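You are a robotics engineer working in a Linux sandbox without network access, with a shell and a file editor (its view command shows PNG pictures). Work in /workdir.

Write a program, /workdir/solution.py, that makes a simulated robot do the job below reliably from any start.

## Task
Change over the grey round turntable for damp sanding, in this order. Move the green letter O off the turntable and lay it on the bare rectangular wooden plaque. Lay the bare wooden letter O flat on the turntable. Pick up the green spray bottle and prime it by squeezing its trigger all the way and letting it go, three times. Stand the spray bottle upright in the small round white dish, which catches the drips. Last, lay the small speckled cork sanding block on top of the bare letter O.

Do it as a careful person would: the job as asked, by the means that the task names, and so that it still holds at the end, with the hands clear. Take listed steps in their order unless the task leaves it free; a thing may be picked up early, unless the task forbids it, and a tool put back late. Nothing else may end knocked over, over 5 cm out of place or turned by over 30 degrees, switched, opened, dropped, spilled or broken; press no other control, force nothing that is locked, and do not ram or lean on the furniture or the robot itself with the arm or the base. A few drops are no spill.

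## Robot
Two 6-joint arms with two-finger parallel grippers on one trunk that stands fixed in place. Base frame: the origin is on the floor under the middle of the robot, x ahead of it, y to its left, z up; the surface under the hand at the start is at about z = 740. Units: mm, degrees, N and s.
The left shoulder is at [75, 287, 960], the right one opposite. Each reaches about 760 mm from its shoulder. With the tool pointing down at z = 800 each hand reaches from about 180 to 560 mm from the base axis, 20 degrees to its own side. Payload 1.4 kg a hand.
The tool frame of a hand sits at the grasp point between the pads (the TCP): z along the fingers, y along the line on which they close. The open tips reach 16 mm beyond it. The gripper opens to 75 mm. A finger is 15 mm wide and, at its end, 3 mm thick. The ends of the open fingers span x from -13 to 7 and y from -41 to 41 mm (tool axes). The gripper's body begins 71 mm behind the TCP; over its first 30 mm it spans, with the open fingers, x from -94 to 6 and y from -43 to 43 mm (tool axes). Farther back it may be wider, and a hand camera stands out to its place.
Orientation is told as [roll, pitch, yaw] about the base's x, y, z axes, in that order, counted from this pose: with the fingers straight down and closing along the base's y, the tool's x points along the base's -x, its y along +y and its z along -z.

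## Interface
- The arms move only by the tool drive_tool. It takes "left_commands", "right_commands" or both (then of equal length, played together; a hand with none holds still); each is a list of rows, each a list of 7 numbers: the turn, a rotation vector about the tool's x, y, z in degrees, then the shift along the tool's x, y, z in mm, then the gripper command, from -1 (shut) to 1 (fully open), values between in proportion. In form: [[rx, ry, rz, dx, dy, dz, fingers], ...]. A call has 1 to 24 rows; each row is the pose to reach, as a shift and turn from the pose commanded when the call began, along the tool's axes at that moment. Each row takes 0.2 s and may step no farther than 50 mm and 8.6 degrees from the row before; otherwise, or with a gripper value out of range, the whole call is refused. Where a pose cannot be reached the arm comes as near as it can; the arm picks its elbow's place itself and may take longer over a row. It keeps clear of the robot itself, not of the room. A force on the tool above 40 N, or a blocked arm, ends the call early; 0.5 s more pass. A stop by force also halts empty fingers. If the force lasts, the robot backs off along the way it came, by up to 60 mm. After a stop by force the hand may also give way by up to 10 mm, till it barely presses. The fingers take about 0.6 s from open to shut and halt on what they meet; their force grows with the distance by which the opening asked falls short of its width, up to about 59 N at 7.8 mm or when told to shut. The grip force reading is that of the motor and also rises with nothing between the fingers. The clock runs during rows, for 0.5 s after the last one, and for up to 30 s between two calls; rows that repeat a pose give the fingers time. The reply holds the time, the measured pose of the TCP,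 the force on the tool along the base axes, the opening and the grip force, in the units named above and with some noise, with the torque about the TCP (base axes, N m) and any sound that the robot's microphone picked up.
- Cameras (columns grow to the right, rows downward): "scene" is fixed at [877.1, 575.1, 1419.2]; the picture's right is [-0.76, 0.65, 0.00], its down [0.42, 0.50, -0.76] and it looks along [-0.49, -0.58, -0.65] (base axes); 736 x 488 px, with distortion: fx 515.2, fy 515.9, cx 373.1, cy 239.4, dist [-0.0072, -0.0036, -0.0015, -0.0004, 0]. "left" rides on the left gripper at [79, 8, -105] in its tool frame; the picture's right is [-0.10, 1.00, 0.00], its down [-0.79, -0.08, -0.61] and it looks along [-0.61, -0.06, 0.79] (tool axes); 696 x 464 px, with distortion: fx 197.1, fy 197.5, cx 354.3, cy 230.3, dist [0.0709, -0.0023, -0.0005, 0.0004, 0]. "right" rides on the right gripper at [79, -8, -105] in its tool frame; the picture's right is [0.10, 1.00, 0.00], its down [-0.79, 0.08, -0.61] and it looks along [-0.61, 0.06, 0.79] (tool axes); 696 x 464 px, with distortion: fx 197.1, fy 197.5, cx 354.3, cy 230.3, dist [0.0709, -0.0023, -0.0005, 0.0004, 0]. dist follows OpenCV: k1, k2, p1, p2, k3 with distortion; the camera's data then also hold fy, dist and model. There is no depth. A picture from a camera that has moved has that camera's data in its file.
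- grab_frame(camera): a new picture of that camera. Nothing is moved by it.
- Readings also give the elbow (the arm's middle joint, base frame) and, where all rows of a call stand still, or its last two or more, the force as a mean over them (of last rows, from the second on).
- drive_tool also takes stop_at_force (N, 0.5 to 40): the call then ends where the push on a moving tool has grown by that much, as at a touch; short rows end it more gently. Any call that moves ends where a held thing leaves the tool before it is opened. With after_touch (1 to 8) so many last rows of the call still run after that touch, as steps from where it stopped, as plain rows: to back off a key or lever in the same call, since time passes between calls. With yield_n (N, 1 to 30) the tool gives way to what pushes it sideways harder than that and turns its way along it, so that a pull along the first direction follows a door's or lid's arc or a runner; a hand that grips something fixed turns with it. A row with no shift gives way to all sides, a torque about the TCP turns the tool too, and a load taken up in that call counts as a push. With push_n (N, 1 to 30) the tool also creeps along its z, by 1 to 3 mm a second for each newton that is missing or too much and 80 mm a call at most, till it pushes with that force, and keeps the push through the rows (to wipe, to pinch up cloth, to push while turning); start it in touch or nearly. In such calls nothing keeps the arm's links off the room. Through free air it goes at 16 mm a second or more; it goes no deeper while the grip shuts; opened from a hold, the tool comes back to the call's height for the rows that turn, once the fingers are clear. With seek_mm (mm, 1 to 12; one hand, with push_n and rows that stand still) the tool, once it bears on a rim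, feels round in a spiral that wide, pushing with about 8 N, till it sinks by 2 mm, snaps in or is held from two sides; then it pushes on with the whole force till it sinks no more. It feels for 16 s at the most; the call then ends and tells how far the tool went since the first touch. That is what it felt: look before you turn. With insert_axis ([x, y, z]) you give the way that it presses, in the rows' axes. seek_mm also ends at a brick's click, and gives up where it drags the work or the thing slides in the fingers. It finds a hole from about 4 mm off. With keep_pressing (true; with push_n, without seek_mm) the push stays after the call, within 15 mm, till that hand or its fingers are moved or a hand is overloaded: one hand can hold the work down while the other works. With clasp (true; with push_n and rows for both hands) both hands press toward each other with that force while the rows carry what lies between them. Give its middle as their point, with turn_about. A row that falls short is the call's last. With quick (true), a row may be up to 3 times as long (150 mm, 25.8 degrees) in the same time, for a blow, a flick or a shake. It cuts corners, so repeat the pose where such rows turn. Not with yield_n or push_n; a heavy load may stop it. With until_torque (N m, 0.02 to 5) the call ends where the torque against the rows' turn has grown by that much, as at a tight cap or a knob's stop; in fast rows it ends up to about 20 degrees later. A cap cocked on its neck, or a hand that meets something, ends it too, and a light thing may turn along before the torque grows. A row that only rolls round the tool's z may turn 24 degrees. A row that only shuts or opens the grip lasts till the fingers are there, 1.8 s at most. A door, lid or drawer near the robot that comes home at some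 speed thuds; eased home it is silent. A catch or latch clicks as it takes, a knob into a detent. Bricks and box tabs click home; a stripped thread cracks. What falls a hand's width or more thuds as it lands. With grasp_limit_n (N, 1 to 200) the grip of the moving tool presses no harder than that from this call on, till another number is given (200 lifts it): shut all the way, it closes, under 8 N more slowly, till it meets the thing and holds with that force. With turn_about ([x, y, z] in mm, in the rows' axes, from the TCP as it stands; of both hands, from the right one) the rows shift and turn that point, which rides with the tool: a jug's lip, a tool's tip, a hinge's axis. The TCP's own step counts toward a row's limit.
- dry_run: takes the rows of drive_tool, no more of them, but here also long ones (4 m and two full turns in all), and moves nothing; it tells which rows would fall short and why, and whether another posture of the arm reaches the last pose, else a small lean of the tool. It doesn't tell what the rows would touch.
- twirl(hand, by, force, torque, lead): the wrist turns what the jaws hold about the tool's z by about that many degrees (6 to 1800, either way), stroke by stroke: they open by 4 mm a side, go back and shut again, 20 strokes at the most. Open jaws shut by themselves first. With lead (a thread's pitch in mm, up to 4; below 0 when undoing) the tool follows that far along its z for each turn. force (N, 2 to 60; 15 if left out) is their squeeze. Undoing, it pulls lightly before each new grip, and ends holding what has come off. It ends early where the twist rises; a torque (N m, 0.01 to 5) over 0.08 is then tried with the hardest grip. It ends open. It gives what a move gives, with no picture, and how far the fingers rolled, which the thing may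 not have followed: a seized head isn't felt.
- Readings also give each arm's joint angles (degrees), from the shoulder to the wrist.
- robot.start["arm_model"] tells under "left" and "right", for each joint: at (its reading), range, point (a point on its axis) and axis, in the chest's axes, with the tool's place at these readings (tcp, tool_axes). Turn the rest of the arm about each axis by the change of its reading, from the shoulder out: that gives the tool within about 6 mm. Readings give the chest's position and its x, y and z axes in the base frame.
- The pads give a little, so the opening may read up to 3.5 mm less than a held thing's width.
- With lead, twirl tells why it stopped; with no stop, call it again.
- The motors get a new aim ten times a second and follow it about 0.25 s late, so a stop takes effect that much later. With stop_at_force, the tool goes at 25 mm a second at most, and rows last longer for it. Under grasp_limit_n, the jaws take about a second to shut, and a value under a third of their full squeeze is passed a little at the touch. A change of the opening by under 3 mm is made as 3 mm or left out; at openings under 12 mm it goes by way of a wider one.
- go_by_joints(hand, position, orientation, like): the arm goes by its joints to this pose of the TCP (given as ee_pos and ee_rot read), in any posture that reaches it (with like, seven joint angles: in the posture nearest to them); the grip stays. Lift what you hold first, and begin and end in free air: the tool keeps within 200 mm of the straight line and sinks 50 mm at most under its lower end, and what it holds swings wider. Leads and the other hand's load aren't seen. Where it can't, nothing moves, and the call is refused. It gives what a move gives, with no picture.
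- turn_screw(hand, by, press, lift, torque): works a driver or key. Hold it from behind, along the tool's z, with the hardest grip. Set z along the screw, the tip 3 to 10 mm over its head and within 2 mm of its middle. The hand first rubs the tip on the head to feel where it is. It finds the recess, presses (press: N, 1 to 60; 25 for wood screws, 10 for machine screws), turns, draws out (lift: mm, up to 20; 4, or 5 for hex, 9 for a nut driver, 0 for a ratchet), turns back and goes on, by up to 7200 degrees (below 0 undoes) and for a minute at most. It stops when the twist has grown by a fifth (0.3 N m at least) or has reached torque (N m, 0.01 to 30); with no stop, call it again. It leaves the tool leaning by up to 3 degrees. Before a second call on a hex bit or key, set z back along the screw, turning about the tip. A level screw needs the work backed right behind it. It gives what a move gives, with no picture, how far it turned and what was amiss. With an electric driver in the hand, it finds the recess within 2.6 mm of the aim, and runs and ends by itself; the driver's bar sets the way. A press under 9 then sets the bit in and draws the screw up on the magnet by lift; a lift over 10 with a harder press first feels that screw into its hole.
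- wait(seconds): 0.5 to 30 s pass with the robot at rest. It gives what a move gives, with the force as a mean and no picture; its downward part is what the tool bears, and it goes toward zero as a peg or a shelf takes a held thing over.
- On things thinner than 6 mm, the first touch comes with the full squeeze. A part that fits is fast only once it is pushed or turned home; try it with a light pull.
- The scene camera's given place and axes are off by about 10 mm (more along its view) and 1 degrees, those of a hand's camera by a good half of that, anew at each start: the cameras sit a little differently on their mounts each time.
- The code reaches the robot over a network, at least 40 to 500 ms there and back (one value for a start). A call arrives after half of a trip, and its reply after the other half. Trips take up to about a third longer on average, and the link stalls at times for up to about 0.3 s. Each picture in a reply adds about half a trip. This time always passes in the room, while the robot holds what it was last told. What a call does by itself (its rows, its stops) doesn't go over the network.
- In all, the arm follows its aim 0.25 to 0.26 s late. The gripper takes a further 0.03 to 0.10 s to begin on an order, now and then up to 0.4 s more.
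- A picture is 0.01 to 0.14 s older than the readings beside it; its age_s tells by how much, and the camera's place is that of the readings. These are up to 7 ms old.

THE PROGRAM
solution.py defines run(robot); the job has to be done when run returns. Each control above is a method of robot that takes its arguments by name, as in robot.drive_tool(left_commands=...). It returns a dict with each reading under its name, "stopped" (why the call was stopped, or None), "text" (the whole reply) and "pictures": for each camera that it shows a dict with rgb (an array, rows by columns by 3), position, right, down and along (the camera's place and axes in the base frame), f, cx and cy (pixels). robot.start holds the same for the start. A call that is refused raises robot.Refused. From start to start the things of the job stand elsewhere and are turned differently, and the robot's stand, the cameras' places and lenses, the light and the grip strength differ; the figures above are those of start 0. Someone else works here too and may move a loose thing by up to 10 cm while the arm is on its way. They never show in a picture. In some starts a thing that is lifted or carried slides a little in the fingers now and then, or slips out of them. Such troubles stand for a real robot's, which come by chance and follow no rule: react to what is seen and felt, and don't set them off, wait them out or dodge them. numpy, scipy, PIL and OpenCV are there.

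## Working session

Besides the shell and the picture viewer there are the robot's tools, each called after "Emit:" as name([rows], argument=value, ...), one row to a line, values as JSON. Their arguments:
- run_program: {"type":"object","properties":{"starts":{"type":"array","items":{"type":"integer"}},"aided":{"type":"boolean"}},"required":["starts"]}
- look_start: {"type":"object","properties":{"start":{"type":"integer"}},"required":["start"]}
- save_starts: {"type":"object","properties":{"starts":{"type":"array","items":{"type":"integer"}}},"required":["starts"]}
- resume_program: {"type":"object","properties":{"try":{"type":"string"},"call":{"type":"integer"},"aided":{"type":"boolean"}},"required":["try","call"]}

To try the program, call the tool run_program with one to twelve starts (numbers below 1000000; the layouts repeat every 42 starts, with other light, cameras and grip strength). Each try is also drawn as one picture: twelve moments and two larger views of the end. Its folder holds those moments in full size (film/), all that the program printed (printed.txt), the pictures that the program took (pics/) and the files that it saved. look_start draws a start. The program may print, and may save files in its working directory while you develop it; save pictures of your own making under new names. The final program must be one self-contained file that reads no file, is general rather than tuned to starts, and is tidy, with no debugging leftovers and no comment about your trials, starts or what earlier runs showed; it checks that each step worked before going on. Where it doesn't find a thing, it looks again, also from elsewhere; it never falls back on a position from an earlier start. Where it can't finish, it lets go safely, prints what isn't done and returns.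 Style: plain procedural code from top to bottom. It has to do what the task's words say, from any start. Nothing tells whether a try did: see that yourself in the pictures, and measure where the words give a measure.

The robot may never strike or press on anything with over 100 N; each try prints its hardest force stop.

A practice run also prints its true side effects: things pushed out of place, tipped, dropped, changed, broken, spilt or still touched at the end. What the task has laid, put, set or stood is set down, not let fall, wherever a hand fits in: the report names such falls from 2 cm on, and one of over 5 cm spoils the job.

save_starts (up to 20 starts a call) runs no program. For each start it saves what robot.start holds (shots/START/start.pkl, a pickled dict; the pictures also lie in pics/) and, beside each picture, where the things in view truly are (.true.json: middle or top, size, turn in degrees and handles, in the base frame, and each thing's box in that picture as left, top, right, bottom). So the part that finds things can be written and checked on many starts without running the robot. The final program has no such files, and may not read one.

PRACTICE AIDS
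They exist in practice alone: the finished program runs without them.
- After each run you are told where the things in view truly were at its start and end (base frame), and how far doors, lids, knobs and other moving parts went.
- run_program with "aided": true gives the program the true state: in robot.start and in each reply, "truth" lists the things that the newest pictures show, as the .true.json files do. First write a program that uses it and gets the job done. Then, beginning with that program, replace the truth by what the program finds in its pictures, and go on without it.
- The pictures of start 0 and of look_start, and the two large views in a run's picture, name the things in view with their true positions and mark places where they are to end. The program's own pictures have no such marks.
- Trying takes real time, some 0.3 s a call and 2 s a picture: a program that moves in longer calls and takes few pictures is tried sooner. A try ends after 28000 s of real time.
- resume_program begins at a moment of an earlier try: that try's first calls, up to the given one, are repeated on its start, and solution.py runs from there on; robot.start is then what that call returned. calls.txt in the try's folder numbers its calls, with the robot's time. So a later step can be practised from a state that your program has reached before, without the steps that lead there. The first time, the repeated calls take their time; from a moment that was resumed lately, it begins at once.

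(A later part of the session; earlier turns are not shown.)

Emit:
run_program(starts=[1020,1021,1022,1023,1024,1025,1026,1027,1028,1029,1030,1031], aided=false)

```text
start 1020: the program ran to its end; ended at 633 s after 293 calls; force stops 0; side effects: none; picture: runs/036_start1020/film.png
truly, at the start (base frame, mm): ring letter middle [579.0, 363.0, 813.0], turned 22.0 degrees; bare plaque middle [560.0, 560.0, 749.0], turned 0.0 degrees; bare oh letter middle [399.0, 139.0, 755.0], turned 164.0 degrees; banding wheel top top [590.0, 360.0, 798.0], turned -90.0 degrees; water mister middle [266.0, 372.0, 853.0], turned -1.0 degrees; small spray bottle trigger middle [236.0, 378.0, 921.0], turned to -0.0 degrees (shut 0.0, open 20.0); mixing dish middle [379.0, 618.0, 754.0], turned 7.0 degrees; sanding block middle [396.0, 352.0, 755.0], turned -157.0 degrees; filler crumb middle [319.0, -298.0, 741.0], turned -90.0 degrees; stencilled serif letter middle [363.0, -343.0, 755.0], turned -90.0 degrees; mosaic letter middle [468.0, -177.0, 755.0], turned -90.0 degrees; daisy letter middle [488.0, -476.0, 758.0], turned -90.0 degrees; tub lid middle [554.0, -339.0, 789.0], turned -144.0 degrees; filler tub middle [554.0, -339.0, 765.0], turned -144.0 degrees; banding wheel head middle [590.0, 360.0, 792.0], turned to -0.0 degrees (shut 0.0, open 360.0); banding wheel middle [590.0, 360.0, 762.0], turned -90.0 degrees
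truly, at the end (base frame, mm): ring letter middle [562.0, 561.0, 773.0], turned 91.0 degrees; bare plaque middle [560.0, 560.0, 749.0], turned 0.0 degrees; bare oh letter middle [589.0, 364.0, 813.0], turned 110.0 degrees; water mister middle [371.0, 612.0, 861.0], turned 15.0 degrees; small spray bottle trigger middle [341.0, 601.0, 928.0], turned to -0.0 degrees (shut 0.0, open 20.0); mixing dish middle [379.0, 618.0, 754.0], turned 7.0 degrees; sanding block middle [592.0, 365.0, 844.0], turned -159.0 degrees; stencilled serif letter middle [363.0, -343.0, 755.0], turned -90.0 degrees; daisy letter middle [488.0, -476.0, 758.0], turned -90.0 degrees; flowered mug middle [561.0, -645.0, 791.0], turned -154.0 degrees; patterned dish middle [302.0, -814.0, 750.0], turned 166.0 degrees; tub lid middle [554.0, -339.0, 789.0], turned -144.0 degrees
truly, parts that move: small spray bottle trigger turns from 0 (shut) to 20 (open) degrees: -0 at the start, -0 to 20 on the way, -0 at the end; banding wheel head turns from 0 (shut) to 360 (open) degrees: -0 at the start, -3 to 0.1 on the way, -3 at the end
Trouble: the bare O is not where it was
Trouble: the bottle slipped out of the left hand
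The turntable is changed over.

start 1021: the program ran to its end; ended at 449 s after 227 calls; force stops 0; side effects: none; picture: runs/036_start1021/film.png
truly, at the start (base frame, mm): ring letter middle [588.0, 282.0, 813.0], turned -7.0 degrees; bare plaque middle [574.0, 492.0, 749.0], turned 179.0 degrees; bare oh letter middle [306.0, 106.0, 755.0], turned 45.0 degrees; banding wheel top top [590.0, 310.0, 798.0], turned -90.0 degrees; water mister middle [413.0, 486.0, 852.0], turned 38.0 degrees; small spray bottle trigger middle [389.0, 467.0, 920.0], turned to -0.0 degrees (shut 0.0, open 20.0); mixing dish middle [332.0, 622.0, 754.0], turned 44.0 degrees; sanding block middle [329.0, 291.0, 755.0], turned 163.0 degrees; stencilled tee letter middle [465.0, -101.0, 755.0], turned -90.0 degrees; banding wheel head middle [590.0, 310.0, 792.0], turned to 0.0 degrees (shut 0.0, open 360.0); mosaic letter middle [468.0, -227.0, 755.0], turned -90.0 degrees; bare aitch letter middle [540.0, 635.0, 755.0], turned -93.0 degrees; banding wheel middle [590.0, 310.0, 762.0], turned -90.0 degrees
truly, at the end (base frame, mm): ring letter middle [575.0, 492.0, 773.0], turned -105.0 degrees; bare plaque middle [574.0, 492.0, 749.0], turned 179.0 degrees; bare oh letter middle [590.0, 314.0, 813.0], turned 107.0 degrees; banding wheel top top [590.0, 310.0, 798.0], turned -95.0 degrees; water mister middle [325.0, 613.0, 862.0], turned 42.0 degrees; small spray bottle trigger middle [302.0, 591.0, 929.0], turned to -0.0 degrees (shut 0.0, open 20.0); mixing dish middle [331.0, 621.0, 754.0], turned 44.0 degrees; sanding block middle [592.0, 314.0, 844.0], turned -163.0 degrees; stencilled serif letter middle [363.0, -393.0, 755.0], turned -90.0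 degrees; filler crumb middle [319.0, -348.0, 741.0], turned -90.0 degrees; daisy letter middle [488.0, -526.0, 758.0], turned -90.0 degrees; tub lid middle [554.0, -390.0, 789.0], turned -144.0 degrees; bare aitch letter middle [540.0, 635.0, 755.0], turned -93.0 degrees
truly, parts that move: small spray bottle trigger turns from 0 (shut) to 20 (open) degrees: -0 at the start, -0 to 20 on the way, -0 at the end; banding wheel head turns from 0 (shut) to 360 (open) degrees: 0 at the start, -5.2 to 0 on the way, -5.2 at the end
The turntable is changed over.

start 1022: the program ran to its end; ended at 590 s after 329 calls; force stops 0; side effects: none; picture: runs/036_start1022/film.png
truly, at the start (base frame, mm): ring letter middle [637.0, -146.0, 813.0], turned 59.0 degrees; bare plaque middle [699.0, 43.0, 749.0], turned -32.0 degrees; bare oh letter middle [415.0, -235.0, 755.0], turned 140.0 degrees; banding wheel top top [636.0, -127.0, 798.0], turned -135.0 degrees; water mister middle [540.0, 228.0, 852.0], turned 123.0 degrees; small spray bottle trigger middle [557.0, 203.0, 920.0], turned to -0.0 degrees (shut 0.0, open 20.0); mixing dish middle [760.0, 279.0, 754.0], turned 133.0 degrees; sanding block middle [430.0, 30.0, 755.0], turned 59.0 degrees; jar lid middle [355.0, -589.0, 819.0], turned 160.0 degrees; mosaic letter middle [171.0, -421.0, 755.0], turned -135.0 degrees; stencilled tee letter middle [257.0, -329.0, 755.0], turned -135.0 degrees; sage paint jar middle [355.0, -589.0, 782.0], turned 160.0 degrees; tub lid middle [117.0, -596.0, 789.0], turned 171.0 degrees; filler tub middle [117.0, -596.0, 765.0], turned 171.0 degrees; grey paintbrush middle [492.0, -496.0, 746.0], turned -57.0 degrees; black paintbrush middle [298.0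, -753.0, 829.0], turned -174.0 degrees
truly, at the end (base frame, mm): ring letter middle [705.0, 42.0, 773.0], turned 91.0 degrees; bare plaque middle [700.0, 43.0, 749.0], turned -32.0 degrees; bare oh letter middle [639.0, -126.0, 813.0], turned 104.0 degrees; water mister middle [765.0, 278.0, 862.0], turned 180.0 degrees; small spray bottle trigger middle [791.0, 277.0, 931.0], turned to -0.0 degrees (shut 0.0, open 20.0); mixing dish middle [762.0, 279.0, 754.0], turned 135.0 degrees; sanding block middle [643.0, -126.0, 844.0], turned 15.0 degrees; jar lid middle [355.0, -589.0, 819.0], turned 160.0 degrees; tub lid middle [117.0, -596.0, 789.0], turned 171.0 degrees; sage paint jar middle [355.0, -589.0, 782.0], turned 160.0 degrees; mosaic letter middle [171.0, -421.0, 755.0], turned -135.0 degrees; filler tub middle [117.0, -596.0, 765.0], turned 171.0 degrees; black paintbrush middle [298.0, -753.0, 829.0], turned -174.0 degrees; stencilled tee letter middle [257.0, -329.0, 755.0], turned -135.0 degrees; jar lid middle [149.0, -739.0, 805.0], turned -142.0 degrees; bottle cap middle [208.0, -846.0, 934.0], turned -164.0 degrees
truly, parts that move: small spray bottle trigger turns from 0 (shut) to 20 (open) degrees: -0 at the start, -0 to 20 on the way, -0 at the end; banding wheel head turns from 0 (shut) to 360 (open) degrees: 0 at the start, -2.6 to 4 on the way, 2.8 at the end; glue gun trigger turns from 0 (shut) to 22 (open) degrees: -0 at the start, -0 to -0 on the way, -0 at the end
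Going on from the last command: it found no way there; nothing moved
Trouble: the green O slipped out of the right hand
Trouble: the bottle slipped out of the left hand
The turntable is changed over.

start 1023: the program ran to its end; ended at 656 s after 458 calls; force stops 0; side effects: none; picture: runs/036_start1023/film.png
truly, at the start (base frame, mm): ring letter middle [549.0, -184.0, 813.0], turned -163.0 degrees; bare plaque middle [675.0, -66.0, 749.0], turned 121.0 degrees; bare oh letter middle [238.0, -168.0, 755.0], turned 38.0 degrees; banding wheel top top [566.0, -198.0, 798.0], turned -135.0 degrees; water mister middle [416.0, -90.0, 852.0], turned 84.0 degrees; small spray bottle trigger middle [413.0, -121.0, 920.0], turned to -0.0 degrees (shut 0.0, open 20.0); mixing dish middle [610.0, 287.0, 754.0], turned 172.0 degrees; sanding block middle [321.0, 75.0, 755.0], turned -133.0 degrees; banding wheel head middle [566.0, -198.0, 792.0], turned to -0.0 degrees (shut 0.0, open 360.0); stencilled tee letter middle [187.0, -400.0, 755.0], turned -135.0 degrees; banding wheel middle [566.0, -198.0, 762.0], turned -135.0 degrees; mosaic letter middle [100.0, -492.0, 755.0], turned -135.0 degrees; grey paintbrush middle [421.0, -567.0, 746.0], turned -57.0 degrees
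truly, at the end (base frame, mm): ring letter middle [679.0, -55.0, 773.0], turned -144.0 degrees; bare plaque middle [676.0, -67.0, 749.0], turned 121.0 degrees; bare oh letter middle [568.0, -199.0, 813.0], turned -78.0 degrees; banding wheel top top [566.0, -198.0, 798.0], turned -129.0 degrees; water mister middle [616.0, 285.0, 861.0], turned 176.0 degrees; small spray bottle trigger middle [647.0, 282.0, 929.0], turned to -0.0 degrees (shut 0.0, open 20.0); mixing dish middle [607.0, 287.0, 754.0], turned 170.0 degrees; sanding block middle [568.0, -199.0, 844.0], turned -169.0 degrees; jar lid middle [284.0, -659.0, 819.0], turned 160.0 degrees; stencilled tee letter middle [187.0, -400.0, 755.0], turned -135.0 degrees; sage paint jar middle [284.0, -659.0, 782.0], turned 160.0 degrees; mosaic letter middle [100.0, -492.0, 755.0], turned -135.0 degrees; tub lid middle [46.0, -667.0, 789.0], turned 171.0 degrees; grey paintbrush middle [421.0, -567.0, 746.0], turned -57.0 degrees; crumpled glove middle [387.0, -684.0, 746.0]; filler tub middle [46.0, -667.0, 765.0], turned 171.0 degrees
truly, parts that move: small spray bottle trigger turns from 0 (shut) to 20 (open) degrees: -0 at the start, -0 to 20 on the way, -0 at the end; banding wheel head turns from 0 (shut) to 360 (open) degrees: -0 at the start, -0.5 to 6.2 on the way, 6.2 at the end; glue gun trigger turns from 0 (shut) to 22 (open) degrees: -0 at the start, -0 to -0 on the way, -0 at the end
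Trouble: the bottle did not stay on the dish
The turntable is changed over.

start 1024: the program ran to its end; ended at 449 s after 252 calls; force stops 0; side effects: none; picture: runs/036_start1024/film.png
truly, at the start (base frame, mm): ring letter middle [687.0, -8.0, 813.0], turned 15.0 degrees; bare plaque middle [604.0, 153.0, 749.0], turned -176.0 degrees; bare oh letter middle [601.0, -290.0, 755.0], turned -164.0 degrees; banding wheel top top [690.0, -40.0, 798.0], turned -90.0 degrees; water mister middle [348.0, -23.0, 852.0], turned 143.0 degrees; small spray bottle trigger middle [372.0, -42.0, 920.0], turned to -0.0 degrees (shut 0.0, open 20.0); mixing dish middle [467.0, 321.0, 754.0], turned -118.0 degrees; sanding block middle [366.0, -184.0, 755.0], turned 49.0 degrees
truly, at the end (base frame, mm): ring letter middle [610.0, 151.0, 773.0], turned 94.0 degrees; bare plaque middle [605.0, 152.0, 749.0], turned -175.0 degrees; bare oh letter middle [691.0, -37.0, 813.0], turned -89.0 degrees; water mister middle [478.0, 320.0, 862.0], turned 177.0 degrees; small spray bottle trigger middle [509.0, 319.0, 930.0], turned to -0.0 degrees (shut 0.0, open 20.0); mixing dish middle [470.0, 321.0, 754.0], turned -118.0 degrees; sanding block middle [697.0, -33.0, 844.0], turned 21.0 degrees; stencilled serif letter middle [463.0, -743.0, 755.0], turned -90.0 degrees
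truly, parts that move: small spray bottle trigger turns from 0 (shut) to 20 (open) degrees: -0 at the start, -0 to 20 on the way, -0 at the end; banding wheel head turns from 0 (shut) to 360 (open) degrees: -0 at the start, -5.1 to 3.7 on the way, -5.1 at the end; glue gun trigger turns from 0 (shut) to 22 (open) degrees: -0 at the start, -0 to -0 on the way, -0 at the end
The turntable is changed over.

start 1025: the program ran to its end; ended at 477 s after 285 calls; force stops 0; side effects: none; picture: runs/036_start1025/film.png
truly, at the start (base frame, mm): ring letter middle [614.0, -175.0, 813.0], turned -104.0 degrees; bare plaque middle [678.0, 1.0, 749.0], turned -56.0 degrees; bare oh letter middle [312.0, -156.0, 755.0], turned 55.0 degrees; banding wheel top top [601.0, -163.0, 798.0], turned -135.0 degrees; water mister middle [431.0, 112.0, 852.0], turned 122.0 degrees; small spray bottle trigger middle [447.0, 87.0, 920.0], turned to -0.0 degrees (shut 0.0, open 20.0); mixing dish middle [598.0, 304.0, 754.0], turned -120.0 degrees; sanding block middle [332.0, 37.0, 755.0], turned -135.0 degrees; stencilled tee letter middle [222.0, -365.0, 755.0], turned -135.0 degrees; banding wheel head middle [601.0, -163.0, 792.0], turned to 0.0 degrees (shut 0.0, open 360.0); banding wheel middle [601.0, -163.0, 762.0], turned -135.0 degrees; mosaic letter middle [135.0, -457.0, 755.0], turned -135.0 degrees
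truly, at the end (base frame, mm): ring letter middle [676.0, 15.0, 773.0], turned -71.0 degrees; bare plaque middle [680.0, 1.0, 749.0], turned -57.0 degrees; bare oh letter middle [605.0, -154.0, 813.0], turned 104.0 degrees; banding wheel top top [601.0, -163.0, 798.0], turned -141.0 degrees; water mister middle [608.0, 303.0, 861.0], turned 169.0 degrees; small spray bottle trigger middle [639.0, 298.0, 929.0], turned to -0.0 degrees (shut 0.0, open 20.0); mixing dish middle [598.0, 304.0, 754.0], turned -121.0 degrees; sanding block middle [608.0, -152.0, 844.0], turned -167.0 degrees; jar lid middle [319.0, -624.0, 819.0], turned 160.0 degrees; sage paint jar middle [319.0, -624.0, 782.0], turned 160.0 degrees; mosaic letter middle [135.0, -457.0, 755.0], turned -135.0 degrees; stencilled tee letter middle [222.0, -365.0, 755.0], turned -135.0 degrees; tub lid middle [81.0, -632.0, 789.0], turned 171.0 degrees; filler tub middle [81.0, -632.0, 765.0], turned 171.0 degrees; black paintbrush middle [263.0, -789.0, 829.0], turned -174.0 degrees; grey paintbrush middle [457.0, -532.0, 746.0], turned -57.0 degrees
truly, parts that move: small spray bottle trigger turns from 0 (shut) to 20 (open) degrees: -0 at the start, -0 to 20 on the way, -0 at the end; banding wheel head turns from 0 (shut) to 360 (open) degrees: 0 at the start, -6.5 to 0 on the way, -5.6 at the end
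The turntable is changed over.

start 1026: the program ran to its end; ended at 477 s after 310 calls; force stops 0; side effects: none; picture: runs/036_start1026/film.png
truly, at the start (base frame, mm): ring letter middle [570.0, -164.0, 813.0], turned 52.0 degrees; bare plaque middle [689.0, 22.0, 749.0], turned -44.0 degrees; bare oh letter middle [283.0, -160.0, 755.0], turned -81.0 degrees; banding wheel top top [601.0, -163.0, 798.0], turned -135.0 degrees; water mister middle [494.0, 97.0, 852.0], turned -58.0 degrees; small spray bottle trigger middle [478.0, 123.0, 920.0], turned to -0.0 degrees (shut 0.0, open 20.0); mixing dish middle [655.0, 289.0, 754.0], turned 43.0 degrees; sanding block middle [406.0, 14.0, 755.0], turned 156.0 degrees; jar lid middle [319.0, -624.0, 819.0], turned 160.0 degrees; stencilled tee letter middle [222.0, -365.0, 755.0], turned -135.0 degrees; mosaic letter middle [135.0, -457.0, 755.0], turned -135.0 degrees; sage paint jar middle [319.0, -624.0, 782.0], turned 160.0 degrees; tub lid middle [81.0, -632.0, 789.0], turned 171.0 degrees; grey paintbrush middle [457.0, -532.0, 746.0], turned -57.0 degrees; filler tub middle [81.0, -632.0, 765.0], turned 171.0 degrees; crumpled glove middle [423.0, -648.0, 746.0]
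truly, at the end (base frame, mm): ring letter middle [683.0, 24.0, 773.0], turned 121.0 degrees; bare plaque middle [690.0, 22.0, 749.0], turned -44.0 degrees; bare oh letter middle [593.0, -174.0, 813.0], turned 35.0 degrees; banding wheel top top [601.0, -163.0, 798.0], turned -134.0 degrees; water mister middle [649.0, 283.0, 862.0], turned 1.0 degrees; small spray bottle trigger middle [620.0, 279.0, 930.0], turned to -0.0 degrees (shut 0.0, open 20.0); mixing dish middle [655.0, 289.0, 754.0], turned 43.0 degrees; sanding block middle [594.0, -174.0, 844.0], turned 136.0 degrees; jar lid middle [319.0, -624.0, 819.0], turned 160.0 degrees; sage paint jar middle [319.0, -624.0, 782.0], turned 160.0 degrees; mosaic letter middle [135.0, -457.0, 755.0], turned -135.0 degrees; stencilled tee letter middle [222.0, -365.0, 755.0], turned -135.0 degrees; tub lid middle [81.0, -632.0, 789.0], turned 171.0 degrees; filler tub middle [81.0, -632.0, 765.0], turned 171.0 degrees; black paintbrush middle [263.0, -789.0, 829.0], turned -174.0 degrees; jar lid middle [114.0, -775.0, 805.0], turned -142.0 degrees
truly, parts that move: small spray bottle trigger turns from 0 (shut) to 20 (open) degrees: -0 at the start, -0 to 20 on the way, -0 at the end; banding wheel head turns from 0 (shut) to 360 (open) degrees: -0 at the start, -0.2 to 1.2 on the way, 0.7 at the end
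Trouble: the block is not where it was
The turntable is changed over.

start 1027: the program ran to its end; ended at 772 s after 486 calls; force stops 0; side effects: none; picture: runs/036_start1027/film.png
truly, at the start (base frame, mm): ring letter middle [597.0, -148.0, 813.0], turned -51.0 degrees; bare plaque middle [703.0, -20.0, 749.0], turned 151.0 degrees; bare oh letter middle [342.0, -216.0, 755.0], turned 157.0 degrees; banding wheel top top [601.0, -163.0, 798.0], turned -135.0 degrees; water mister middle [437.0, -7.0, 852.0], turned 46.0 degrees; small spray bottle trigger middle [415.0, -29.0, 920.0], turned to -0.0 degrees (shut 0.0, open 20.0); mixing dish middle [634.0, 167.0, 754.0], turned 52.0 degrees; sanding block middle [330.0, 13.0, 755.0], turned -115.0 degrees; stencilled tee letter middle [222.0, -365.0, 755.0], turned -135.0 degrees; banding wheel head middle [601.0, -163.0, 792.0], turned to -0.0 degrees (shut 0.0, open 360.0); banding wheel middle [601.0, -163.0, 762.0], turned -135.0 degrees; mosaic letter middle [135.0, -457.0, 755.0], turned -135.0 degrees
truly, at the end (base frame, mm): ring letter middle [699.0, -9.0, 773.0], turned -134.0 degrees; bare plaque middle [703.0, -20.0, 749.0], turned 151.0 degrees; bare oh letter middle [601.0, -161.0, 813.0], turned 112.0 degrees; banding wheel top top [601.0, -163.0, 798.0], turned -133.0 degrees; water mister middle [644.0, 170.0, 861.0], turned 177.0 degrees; small spray bottle trigger middle [676.0, 171.0, 928.0], turned to -0.0 degrees (shut 0.0, open 20.0); mixing dish middle [633.0, 167.0, 754.0], turned 53.0 degrees; sanding block middle [605.0, -158.0, 844.0], turned -154.0 degrees; jar lid middle [319.0, -624.0, 819.0], turned 160.0 degrees; sage paint jar middle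 [319.0, -624.0, 782.0], turned 160.0 degrees; mosaic letter middle [135.0, -457.0, 755.0], turned -135.0 degrees; stencilled tee letter middle [222.0, -365.0, 755.0], turned -135.0 degrees; tub lid middle [81.0, -632.0, 789.0], turned 171.0 degrees; filler tub middle [81.0, -632.0, 765.0], turned 171.0 degrees; black paintbrush middle [263.0, -789.0, 829.0], turned -174.0 degrees; grey paintbrush middle [457.0, -532.0, 746.0], turned -57.0 degrees
truly, parts that move: small spray bottle trigger turns from 0 (shut) to 20 (open) degrees: -0 at the start, -0 to 20 on the way, -0 at the end; banding wheel head turns from 0 (shut) to 360 (open) degrees: -0 at the start, -0 to 6.2 on the way, 1.8 at the end
Trouble: the fingers did not get down round the green O
The turntable is changed over.

start 1028: the program ran to its end; ended at 448 s after 281 calls; force stops 0; side effects: none; picture: runs/036_start1028/film.png
truly, at the start (base frame, mm): ring letter middle [568.0, -155.0, 813.0], turned -130.0 degrees; bare plaque middle [692.0, -3.0, 749.0], turned -49.0 degrees; bare oh letter middle [382.0, -233.0, 755.0], turned -119.0 degrees; banding wheel top top [601.0, -163.0, 798.0], turned -135.0 degrees; water mister middle [468.0, 97.0, 852.0], turned 120.0 degrees; small spray bottle trigger middle [483.0, 71.0, 920.0], turned to -0.0 degrees (shut 0.0, open 20.0); mixing dish middle [576.0, 201.0, 754.0], turned -15.0 degrees; sanding block middle [298.0, -28.0, 755.0], turned -158.0 degrees; jar lid middle [319.0, -624.0, 819.0], turned 160.0 degrees; stencilled tee letter middle [222.0, -365.0, 755.0], turned -135.0 degrees; mosaic letter middle [135.0, -457.0, 755.0], turned -135.0 degrees; sage paint jar middle [319.0, -624.0, 782.0], turned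 160.0 degrees; tub lid middle [81.0, -632.0, 789.0], turned 171.0 degrees; grey paintbrush middle [457.0, -532.0, 746.0], turned -57.0 degrees; filler tub middle [81.0, -632.0, 765.0], turned 171.0 degrees; crumpled glove middle [423.0, -648.0, 746.0]
truly, at the end (base frame, mm): ring letter middle [691.0, 10.0, 773.0], turned -64.0 degrees; bare plaque middle [692.0, -3.0, 749.0], turned -49.0 degrees; bare oh letter middle [602.0, -163.0, 813.0], turned -62.0 degrees; banding wheel top top [601.0, -163.0, 798.0], turned -138.0 degrees; water mister middle [584.0, 197.0, 862.0], turned 164.0 degrees; small spray bottle trigger middle [614.0, 187.0, 929.0], turned to -0.0 degrees (shut 0.0, open 20.0); mixing dish middle [576.0, 201.0, 754.0], turned -15.0 degrees; sanding block middle [605.0, -161.0, 844.0], turned -150.0 degrees; jar lid middle [319.0, -624.0, 819.0], turned 160.0 degrees; sage paint jar middle [319.0, -624.0, 782.0], turned 160.0 degrees; mosaic letter middle [135.0, -457.0, 755.0], turned -135.0 degrees; stencilled tee letter middle [222.0, -365.0, 755.0], turned -135.0 degrees; tub lid middle [81.0, -632.0, 789.0], turned 171.0 degrees; filler tub middle [81.0, -632.0, 765.0], turned 171.0 degrees; black paintbrush middle [263.0, -789.0, 829.0], turned -174.0 degrees; grey paintbrush middle [457.0, -532.0, 746.0], turned -57.0 degrees
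truly, parts that move: small spray bottle trigger turns from 0 (shut) to 20 (open) degrees: -0 at the start, -0 to 20 on the way, -0 at the end; banding wheel head turns from 0 (shut) to 360 (open) degrees: -0 at the start, -2.7 to -0 on the way, -2.6 at the end
Trouble: the block is not where it was
The turntable is changed over.

start 1029: the program ran to its end; ended at 462 s after 224 calls; force stops 0; side effects: none; picture: runs/036_start1029/film.png
truly, at the start (base frame, mm): ring letter middle [559.0, 341.0, 813.0], turned -3.0 degrees; bare plaque middle [573.0, 530.0, 749.0], turned 158.0 degrees; bare oh letter middle [325.0, 153.0, 755.0], turned -97.0 degrees; banding wheel top top [540.0, 360.0, 798.0], turned -90.0 degrees; water mister middle [357.0, 547.0, 852.0], turned -175.0 degrees; small spray bottle trigger middle [387.0, 549.0, 920.0], turned to -0.0 degrees (shut 0.0, open 20.0); mixing dish middle [207.0, 560.0, 754.0], turned 178.0 degrees; sanding block middle [218.0, 351.0, 755.0], turned 145.0 degrees; stencilled tee letter middle [415.0, -51.0, 755.0], turned -90.0 degrees; mosaic letter middle [418.0, -177.0, 755.0], turned -90.0 degrees; banding wheel head middle [540.0, 360.0, 792.0], turned to 0.0 degrees (shut 0.0, open 360.0); banding wheel middle [540.0, 360.0, 762.0], turned -90.0 degrees; filler crumb middle [269.0, -298.0, 741.0], turned -90.0 degrees; stencilled serif letter middle [313.0, -343.0, 755.0], turned -90.0 degrees
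truly, at the end (base frame, mm): ring letter middle [571.0, 536.0, 773.0], turned -106.0 degrees; bare plaque middle [574.0, 530.0, 749.0], turned 158.0 degrees; bare oh letter middle [544.0, 363.0, 813.0], turned -93.0 degrees; water mister middle [217.0, 561.0, 861.0], turned -164.0 degrees; small spray bottle trigger middle [248.0, 569.0, 929.0], turned to -0.0 degrees (shut 0.0, open 20.0); mixing dish middle [207.0, 560.0, 754.0], turned 178.0 degrees; sanding block middle [547.0, 363.0, 844.0], turned 80.0 degrees; stencilled serif letter middle [313.0, -343.0, 755.0], turned -90.0 degrees; daisy letter middle [438.0, -476.0, 758.0], turned -90.0 degrees; flowered mug middle [511.0, -645.0, 791.0], turned -154.0 degrees; tub lid middle [504.0, -339.0, 789.0], turned -144.0 degrees; filler tub middle [504.0, -339.0, 765.0], turned -144.0 degrees; banding wheel head middle [540.0, 360.0, 792.0], turned to -0.9 degrees (shut 0.0, open 360.0); bare aitch letter middle [490.0, 685.0, 755.0], turned -93.0 degrees; patterned dish middle [252.0, -814.0, 750.0], turned 166.0 degrees
truly, parts that move: small spray bottle trigger turns from 0 (shut) to 20 (open) degrees: -0 at the start, -0 to 20 on the way, -0 at the end; banding wheel head turns from 0 (shut) to 360 (open) degrees: 0 at the start, -3.1 to 0 on the way, -0.9 at the end
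The turntable is changed over.

start 1030: the program ran to its end; ended at 412 s after 262 calls; force stops 0; side effects: none; picture: runs/036_start1030/film.png
truly, at the start (base frame, mm): ring letter middle [618.0, -157.0, 813.0], turned 34.0 degrees; bare plaque middle [663.0, 13.0, 749.0], turned 126.0 degrees; bare oh letter middle [368.0, -181.0, 755.0], turned 58.0 degrees; banding wheel top top [601.0, -163.0, 798.0], turned -135.0 degrees; water mister middle [381.0, 55.0, 852.0], turned 125.0 degrees; small spray bottle trigger middle [399.0, 30.0, 920.0], turned to -0.0 degrees (shut 0.0, open 20.0); mixing dish middle [595.0, 211.0, 754.0], turned -124.0 degrees; sanding block middle [481.0, -32.0, 755.0], turned 132.0 degrees; jar lid middle [319.0, -624.0, 819.0], turned 160.0 degrees; stencilled tee letter middle [222.0, -365.0, 755.0], turned -135.0 degrees; mosaic letter middle [135.0, -457.0, 755.0], turned -135.0 degrees; sage paint jar middle [319.0, -624.0, 782.0], turned 160.0 degrees; tub lid middle [81.0, -632.0, 789.0], turned 171.0 degrees; grey paintbrush middle [457.0, -532.0, 746.0], turned -57.0 degrees; crumpled glove middle [423.0, -648.0, 746.0]; black paintbrush middle [263.0, -789.0, 829.0], turned -174.0 degrees
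truly, at the end (base frame, mm): ring letter middle [667.0, 14.0, 773.0], turned 67.0 degrees; bare plaque middle [665.0, 13.0, 749.0], turned 126.0 degrees; bare oh letter middle [602.0, -161.0, 813.0], turned 109.0 degrees; water mister middle [603.0, 215.0, 862.0], turned -176.0 degrees; small spray bottle trigger middle [633.0, 220.0, 930.0], turned to -0.0 degrees (shut 0.0, open 20.0); mixing dish middle [595.0, 210.0, 754.0], turned -124.0 degrees; sanding block middle [607.0, -161.0, 844.0], turned -163.0 degrees; jar lid middle [319.0, -624.0, 819.0], turned 160.0 degrees; sage paint jar middle [319.0, -624.0, 782.0], turned 160.0 degrees; mosaic letter middle [135.0, -457.0, 755.0], turned -135.0 degrees; stencilled tee letter middle [222.0, -365.0, 755.0], turned -135.0 degrees; tub lid middle [81.0, -632.0, 789.0], turned 171.0 degrees; black paintbrush middle [263.0, -789.0, 829.0], turned -174.0 degrees; filler tub middle [81.0, -632.0, 765.0], turned 171.0 degrees; grey paintbrush middle [457.0, -532.0, 746.0], turned -57.0 degrees; crumpled glove middle [423.0, -648.0, 746.0]
truly, parts that move: small spray bottle trigger turns from 0 (shut) to 20 (open) degrees: -0 at the start, -0 to 20 on the way, -0 at the end; banding wheel head turns from 0 (shut) to 360 (open) degrees: 0 at the start, 0 to 3.3 on the way, 3.3 at the end
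The turntable is changed over.

start 1031: the program ran to its end; ended at 515 s after 316 calls; force stops 0; side effects: none; picture: runs/036_start1031/film.png
truly, at the start (base frame, mm): ring letter middle [643.0, -114.0, 813.0], turned 137.0 degrees; bare plaque middle [678.0, 97.0, 749.0], turned 135.0 degrees; bare oh letter middle [295.0, -87.0, 755.0], turned -174.0 degrees; banding wheel top top [636.0, -127.0, 798.0], turned -135.0 degrees; water mister middle [380.0, 69.0, 852.0], turned 56.0 degrees; small spray bottle trigger middle [363.0, 44.0, 920.0], turned to -0.0 degrees (shut 0.0, open 20.0); mixing dish middle [612.0, 302.0, 754.0], turned -105.0 degrees; sanding block middle [486.0, -31.0, 755.0], turned -100.0 degrees; stencilled tee letter middle [257.0, -329.0, 755.0], turned -135.0 degrees; banding wheel head middle [636.0, -127.0, 792.0], turned to -0.0 degrees (shut 0.0, open 360.0); mosaic letter middle [171.0, -421.0, 755.0], turned -135.0 degrees; banding wheel middle [636.0, -127.0, 762.0], turned -135.0 degrees
truly, at the end (base frame, mm): ring letter middle [680.0, 96.0, 773.0], turned 44.0 degrees; bare plaque middle [680.0, 96.0, 749.0], turned 135.0 degrees; bare oh letter middle [636.0, -128.0, 813.0], turned 149.0 degrees; water mister middle [621.0, 302.0, 862.0], turned 179.0 degrees; small spray bottle trigger middle [652.0, 301.0, 929.0], turned to -0.0 degrees (shut 0.0, open 20.0); mixing dish middle [612.0, 302.0, 754.0], turned -105.0 degrees; sanding block middle [640.0, -126.0, 844.0], turned -160.0 degrees; jar lid middle [355.0, -589.0, 819.0], turned 160.0 degrees; tub lid middle [117.0, -596.0, 789.0], turned 171.0 degrees; sage paint jar middle [355.0, -589.0, 782.0], turned 160.0 degrees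; mosaic letter middle [171.0, -421.0, 755.0], turned -135.0 degrees; filler tub middle [117.0, -596.0, 765.0], turned 171.0 degrees; black paintbrush middle [298.0, -753.0, 829.0], turned -174.0 degrees; stencilled tee letter middle [257.0, -329.0, 755.0], turned -135.0 degrees; jar lid middle [149.0, -739.0, 805.0], turned -142.0 degrees; bottle cap middle [208.0, -846.0, 934.0], turned -164.0 degrees
truly, parts that move: small spray bottle trigger turns from 0 (shut) to 20 (open) degrees: -0 at the start, -0 to 20 on the way, -0 at the end; banding wheel head turns from 0 (shut) to 360 (open) degrees: -0 at the start, -3.1 to 6.9 on the way, 3.5 at the end
The turntable is changed over.
```

```bash
cd /workdir; ls; cat dev/mk.sh; wc -l src/*.py solution.py; ls runs 2>/dev/null | tail -20
```

```text
dev
pics
runs
shots
solution.py
src
src_v1
src_v2
src_v3
start0
tab.py
#!/bin/sh
cd /workdir; if [ "$1" = final ]; then cat src/[a-f]_*.py > solution.py; else cat src/[a-f]_*.py dev/wrap.py > solution.py; fi; python -c "import solution" && wc -l solution.py
   273 src/a_geometry.py
   124 src/b_belief.py
   423 src/c_vision.py
   286 src/d_plan.py
   399 src/e_motion.py
   322 src/f_job.py
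  1926 solution.py
  3753 total
034_start1014
034_start1015
034_start1016
034_start1017
034_start1018
034_start1019
035_start1009
035_start1012
036_start1020
036_start1021
036_start1022
036_start1023
036_start1024
036_start1025
036_start1026
036_start1027
036_start1028
036_start1029
036_start1030
036_start1031
```

```bash
cd /workdir; cat src/f_job.py; cat runs/036_start1027/printed.txt; ls runs/036_start1027
```

```text
# ---------------------------------------------------------------- taking and laying

STROKES = 3
PULLED = 38, 54  # the opening across the collar and a trigger that is pulled all the way


def home_in(world, hand, target, way, tolerance, names, cameras):
    """Brings a tool in line with target(), which each picture makes surer, and a short way before it."""
    for count in range(6):
        glide(world, hand, pose(way) @ target())
        for camera in cameras * (count % 2 == 0):
            look(world, camera, names)
        T, now = target(), tool_pose(world, hand)
        miss = norm(np.cross(T[:3, 3] - now[:3, 3], unit(way)))
        if miss < tolerance * (1 + 0.2 * count) and apart(T, now)[1] < 2 + 0.4 * count:
            return
        if miss > 35:
            break
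    raise RuntimeError(f"the {hand} hand did not come in line with the {names[-1]}")


def pick(world, hand, name, grasp):
    """Grips a thing and lifts it. The hand comes from above, or along its fingers to see more of a tall thing."""
    park(world, OTHER[hand])
    planned, opening = thing_pose(world, name), OPENINGS[name]
    way = -1.3 * (planned @ grasp)[:3, 2]
    if name != "bottle" or posture_cost(world, hand, planned @ grasp, 75, obstacles(world, name), HOVER * way) > 12:
        way = UP
    travel(world, hand, pose(HOVER * way) @ planned @ grasp)
    set_fingers(world, hand, opening)
    if name not in look(world, hand, [name]):
        look(world, "scene", [name])
    if lost(world, name) or np.max(apart(planned, thing_pose(world, name))) > 16:
        raise RuntimeError(f"the {name} is not where it was")
    world["failed grasps"][name].append(grasp)
    home_in(world, hand, lambda: thing_pose(world, name) @ grasp, 35 * way, 3, [name], [hand])
    world["touched"].add(name)
    if feel(world, hand, thing_pose(world, name) @ grasp) > 7:
        raise RuntimeError(f"the fingers did not get down round the {name}")
    set_fingers(world, hand, 0)
    if not -7 < world["width"][hand] - WIDTHS[name] < 12:
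        set_fingers(world, hand, opening)
        raise RuntimeError(f"the fingers missed the {name}")
    world["taken at"][hand] = tool_pose(world, hand)
    hold = inv(squared(inv(thing_pose(world, name)) @ tool_pose(world, hand)))
    world["belief"] = with_thing(world["belief"], name, hold, GRIPPED, hand)
    lift(world, hand, HOVER - 10)
    world["failed grasps"][name].pop()
    look(world, "scene" if name == "bottle" else hand, [name])


def best_end(world, hand, name, ends, inertia):
    """Of some poses for a held thing, the one that suits the way it is held, or None.

    Where reach is short it may come down a little aslant, and pivots level between the pads.
    """
    grasp, now = inv(world["belief"]["place"][name]), thing_pose(world, name)
    change = norm(ends[0][:, :2, 3] - now[:2, 3], axis=1) + 2 * apart(ends[0], now)[1]
    slants = np.array([0, -3, 3] if name == "bottle" else [0, -4, 4, -8, 8])
    poses = ends[0] @ twist(np.outer(slants, [0, 0, 0, *grasp[:3, 1]]))[:, None]
    cost = np.concatenate([laying_cost(world, hand, name, grasp[None], (slanted, ends[1])) for slanted in poses])
    cost = cost + inertia * change + np.abs(slants)[:, None]
    return poses.reshape(-1, 4, 4)[cost.argmin()] if np.isfinite(cost.min(initial=np.inf)) else None


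def set_down(world, hand, name, ends, target=None):
    """Lays a held thing in one of the poses that ends() gives. Returns False if none is in reach."""
    names = [name, target] if target else [name]
    cameras = ["scene", OTHER[hand]] if target == "dish" else ["scene" if name == "bottle" else hand]

    def base():
        return thing_pose(world, target) if target else np.eye(4)

    for count in range(4):
        end = best_end(world, hand, name, ends(), 0.03 if count else 0.002)
        if end is None:
            return False
        if count and np.max(apart(raised(end, HOVER), thing_pose(world, name))) < 22:
            break
        park(world, OTHER[hand])
        travel(world, hand, raised(end, HOVER) @ inv(world["belief"]["place"][name]))
        look(world, cameras[0], names)
        locate(world, *names[1:])
    if target == "dish":
        watch_bottle(world, OTHER[hand])
    end = inv(base()) @ end

    def tool_goal():
        return base() @ end @ inv(world["belief"]["place"][name])

    for height, tolerance in {"dish": [(33, 2.5), (11, 1.5)], "plaque": [(45, 2.5)]}.get(target, [(33, 4)]):
        home_in(world, hand, tool_goal, height * UP, tolerance, names, cameras)
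    if feel(world, hand, raised(tool_goal(), 3)) < (6 if target == "dish" else 14):
        glide(world, hand, raised(tool_goal(), -13), 3, easing=True)
    if target == "dish":
        look(world, OTHER[hand], names)
    floor = (base() @ end)[2, 3]
    if apply(thing_pose(world, name), LOADS[name])[:, 2].min() > floor + (4 if target == "dish" else 7):
        raise RuntimeError(f"the {name} met something before it was down")
    if thing_pose(world, name)[2, 3] < floor - 9:
        world["off table"] = np.maximum(world["off table"], 60 - norm(FIELD[..., :2] - (base() @ end)[:2, 3], axis=-1))
        raise RuntimeError(f"the {name} found no rest")
    let_go(world, hand, level(thing_pose(world, name), floor))
    return True


def let_go(world, hand, T=None):
    """Takes the strain out of the arm, so that it does not spring, then opens the fingers and rises."""
    name = held(world, hand)
    count_as_put_down(world, name, T)
    drive(world, hand, [forward(hand, world["angles"][hand])[0]] * 2)
    set_fingers(world, hand, min(75, world["width"][hand] + (40 if name == "bottle" else 20)))
    glide(world, hand, raised(tool_pose(world, hand), HOVER))
    look(world, hand, [name])


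def put_back(world, hand):
    """Sets a held thing down where it was taken, the way it is held, and distrusts that grasp."""
    name = held(world, hand)
    world["failed grasps"][name].append(inv(world["belief"]["place"][name]))
    travel(world, hand, raised(world["taken at"][hand], HOVER))
    feel(world, hand, world["taken at"][hand])
    glide(world, hand, raised(tool_pose(world, hand), -8), 3, easing=True)
    let_go(world, hand)


def put_aside(world, hand, name, spot=None):
    """Sets a held thing on a free spot: the one given, else the nearest, else the one it came from."""
    def ends():
        poses, cost = free_spots(world, name)
        return poses, cost + np.max(apart(poses, thing_pose(world, name) if spot is None else spot), 0) / 10

    if not set_down(world, hand, name, ends):
        put_back(world, hand)


def put_down_all(world, but=None):
    for hand in SIDE:
        if held(world, hand) not in (None, but):
            put_aside(world, hand, held(world, hand))


def take(world, name, onward_cost):
    """Picks a thing up in a way that suits its next use, after shifting it if need be. Returns the hand."""
    for _ in range(3):
        _, hand, grasp, spot = plan(world, name, onward_cost)
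        if hand is None:
            break
        pick(world, hand, name, grasp)
        if spot is None:
            return hand
        put_aside(world, hand, name, spot)
        locate(world, name)
    raise RuntimeError(f"no grasp of the {name} will do")


def stand_bottle_aside(world):
    """Stands the bottle, which has to be moved later anyway, out of the arms' ways."""
    locate(world, "bottle")
    spots = spots_out_of_the_way(world)
    hand = take(world, "bottle", cheapest_laying(world, "bottle", spots))
    put_aside(world, hand, "bottle", best_end(world, hand, "bottle", spots, 0.002))
    locate(world, "bottle")


def rests_on(world, name, target):
    """Whether a thing has been laid on its target, not let fall there, and lies well."""
    if world["belief"]["holder"][name] or not world["layings"][name]:
        return False
    T = inv(thing_pose(world, target)) @ thing_pose(world, name)
    room = {"plaque": (55, 44), "turntable": (55, 55), "dish": (12, 12), "bare O": (28, 35)}[target]
    upright = lean_of(T) < 3.5 + 1.5 * world["layings"][name]
    return upright and abs(T[2, 3] - TOPS[target]) < 7 and (np.abs(T[:2, 3]) < room).all()


def bring(world, name, target):
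    """Lays a thing on its target, unless it lies well there already, and sees that it stays."""
    hand = world["belief"]["holder"][name]
    put_down_all(world, name)
    if not hand:
        locate(world, target, name)
        if rests_on(world, name, target):
            return
        if "bottle" not in world["touched"] and bottle_in_the_way(world, name, target):
            stand_bottle_aside(world)
        hand = take(world, name, cheapest_laying(world, name, goals(world, name, target)))
    if not set_down(world, hand, name, lambda: goals(world, name, target, fine=True), target):
        put_aside(world, hand, name)
        raise RuntimeError(f"the {name} has to be held in another way")
    world["layings"][name] += 1
    locate(world, target, name)
    if not rests_on(world, name, target):
        raise RuntimeError(f"the {name} did not stay on the {target}")


# ---------------------------------------------------------------- priming

def squeeze_trigger(world, hand):
    """Pulls the trigger and lets it go. Tells whether it went all the way and came back."""
    widths = []
    for opening in (0, 75):
        world["opening"][hand] = opening
        drive(world, hand, [world["aim"][hand]] * 6)
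        widths.append(world["width"][hand])
    return PULLED[0] < widths[0] < PULLED[1] and widths[1] > 70


def prime(world):
    """One hand holds the bottle up by its head while the other works the trigger."""
    holder = world["belief"]["holder"]["bottle"]
    if not holder:
        locate(world, "dish", "bottle")
        standing = cheapest_laying(world, "bottle", goals(world, "bottle", "dish"))
        holder = take(world, "bottle", lambda arm, grasps: (priming_options(world, arm, grasps)[0]
                                                            + np.minimum(standing(arm, grasps), REGRASP + 2)))
    hand, grasp = OTHER[holder], inv(world["belief"]["place"]["bottle"])
    cost, place, squeeze = (column[0] for column in priming_options(world, holder, grasp[None]))
    if not np.isfinite(cost):
        put_aside(world, holder, "bottle")
        raise RuntimeError("the bottle has to be held in another way")
    park(world, hand)
    travel(world, holder, place @ grasp)
    look(world, "scene", ["bottle"])

    def tool_goal():
        return thing_pose(world, "bottle") @ squeeze

    set_fingers(world, hand, 75)
    travel(world, hand, tool_goal() @ pose([0, 0, -RUN_IN]))
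    look(world, hand, ["bottle"])
    try:
        home_in(world, hand, tool_goal, -42 * tool_goal()[:3, 2], 2.5, ["bottle"], [hand])
        while world["strokes"] < STROKES:
            if feel(world, hand, tool_goal()) > 7:
                raise RuntimeError("the fingers did not get round the trigger")
            if not squeeze_trigger(world, hand):
                raise RuntimeError("the trigger was not pulled all the way")
            world["strokes"] += 1
    finally:
        set_fingers(world, hand, 75)
        glide(world, hand, tool_pose(world, hand) @ pose([0, 0, -RUN_IN]))
    look(world, hand, ["bottle"])


# ---------------------------------------------------------------- the job

def get_clear(world):
    """After trouble: fingers let go of what they grip by mistake, and a hand that is low among the things comes up."""
    for hand in SIDE:
        if not held(world, hand) and world["width"][hand] > world["opening"][hand] + 5:
            set_fingers(world, hand, min(75, world["width"][hand] + 24))
        gap = path_cost(world, hand, forward(hand, world["angles"][hand][None])[0])[1]
        if tool_pose(world, hand)[2, 3] < HIGH and gap < 15:
            lift(world, hand, 45)


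def persist(world, tries, step, *arguments):
    """Tries a step until it works, and tells whether it did."""
    for count in range(tries):
        try:
            if count:
                get_clear(world)
            step(world, *arguments)
            return True
        except (RuntimeError, world["robot"].Refused) as trouble:
            print("Trouble:", trouble)
    return False


def rest(world):
    """Sets down whatever is held, where it came from if nothing else works, and takes both hands clear."""
    persist(world, 2, put_down_all)
    for hand in SIDE:
        if held(world, hand):
            put_back(world, hand)
        park(world, hand)


def check_all(world):
    """With the hands out of the way, sees that everything is still in its place, and puts it back if not."""
    rest(world)
    for name, target in PLACES.items():
        bring(world, name, target)


def first_world(robot):
    """All that the program keeps: the belief, the arms' readings and commands, maps, and what has been done."""
    aims = {hand: read_pose(robot.start, hand) for hand in SIDE}
    pictures = robot.start["pictures"]
    world = {"robot": robot, "belief": first_belief(), "angles": {}, "width": {}, "aim": aims,
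             "opening": dict.fromkeys(SIDE, 75), "parked": set(), "touched": set(), "dropped": set(),
             "taken at": {}, "strokes": 0,
             "mount": {hand: inv(aims[hand]) @ picture_pose(pictures[hand]) for hand in SIDE},
             "layings": dict.fromkeys(THINGS, 0), "credit": dict.fromkeys(THINGS, 0),
             "witnesses": {name: set() for name in THINGS},
             "failed grasps": {name: [] for name in THINGS}, "dice": np.random.default_rng(0),
             **dict.fromkeys(("clutter gap", "outside", "off table"), np.zeros(FIELD.shape[:2]))}
    note(world, robot.start)
    world["views"] = [prepare(world, camera, pictures[camera]) for camera in ("scene", *SIDE)]
    world["last angles"] = dict(world["angles"])
    return world


PLACES = {"green O": "plaque", "bare O": "turntable", "bottle": "dish", "block": "bare O"}
STEPS = [("find the things", survey),
         ("lay the green O on the plaque", bring, "green O", "plaque"),
         ("lay the bare O on the turntable", bring, "bare O", "turntable"),
         ("prime the bottle", prime),
         ("stand the bottle in the dish", bring, "bottle", "dish"),
         ("lay the block on the bare O", bring, "block", "bare O"),
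         ("check that all of it holds", check_all)]


def run(robot):
    world = first_world(robot)
    todo = list(STEPS)
    while todo and persist(world, 7, *todo[0][1:]):
        todo.pop(0)
    persist(world, 3, rest)
    print("Not done: " + "; ".join(step[0] for step in todo) if todo else "The turntable is changed over.")
Trouble: the fingers did not get down round the green O
The turntable is changed over.
calls.txt
film
film.png
log.txt
pics
printed.txt
snaps.pkl
solution.py
```

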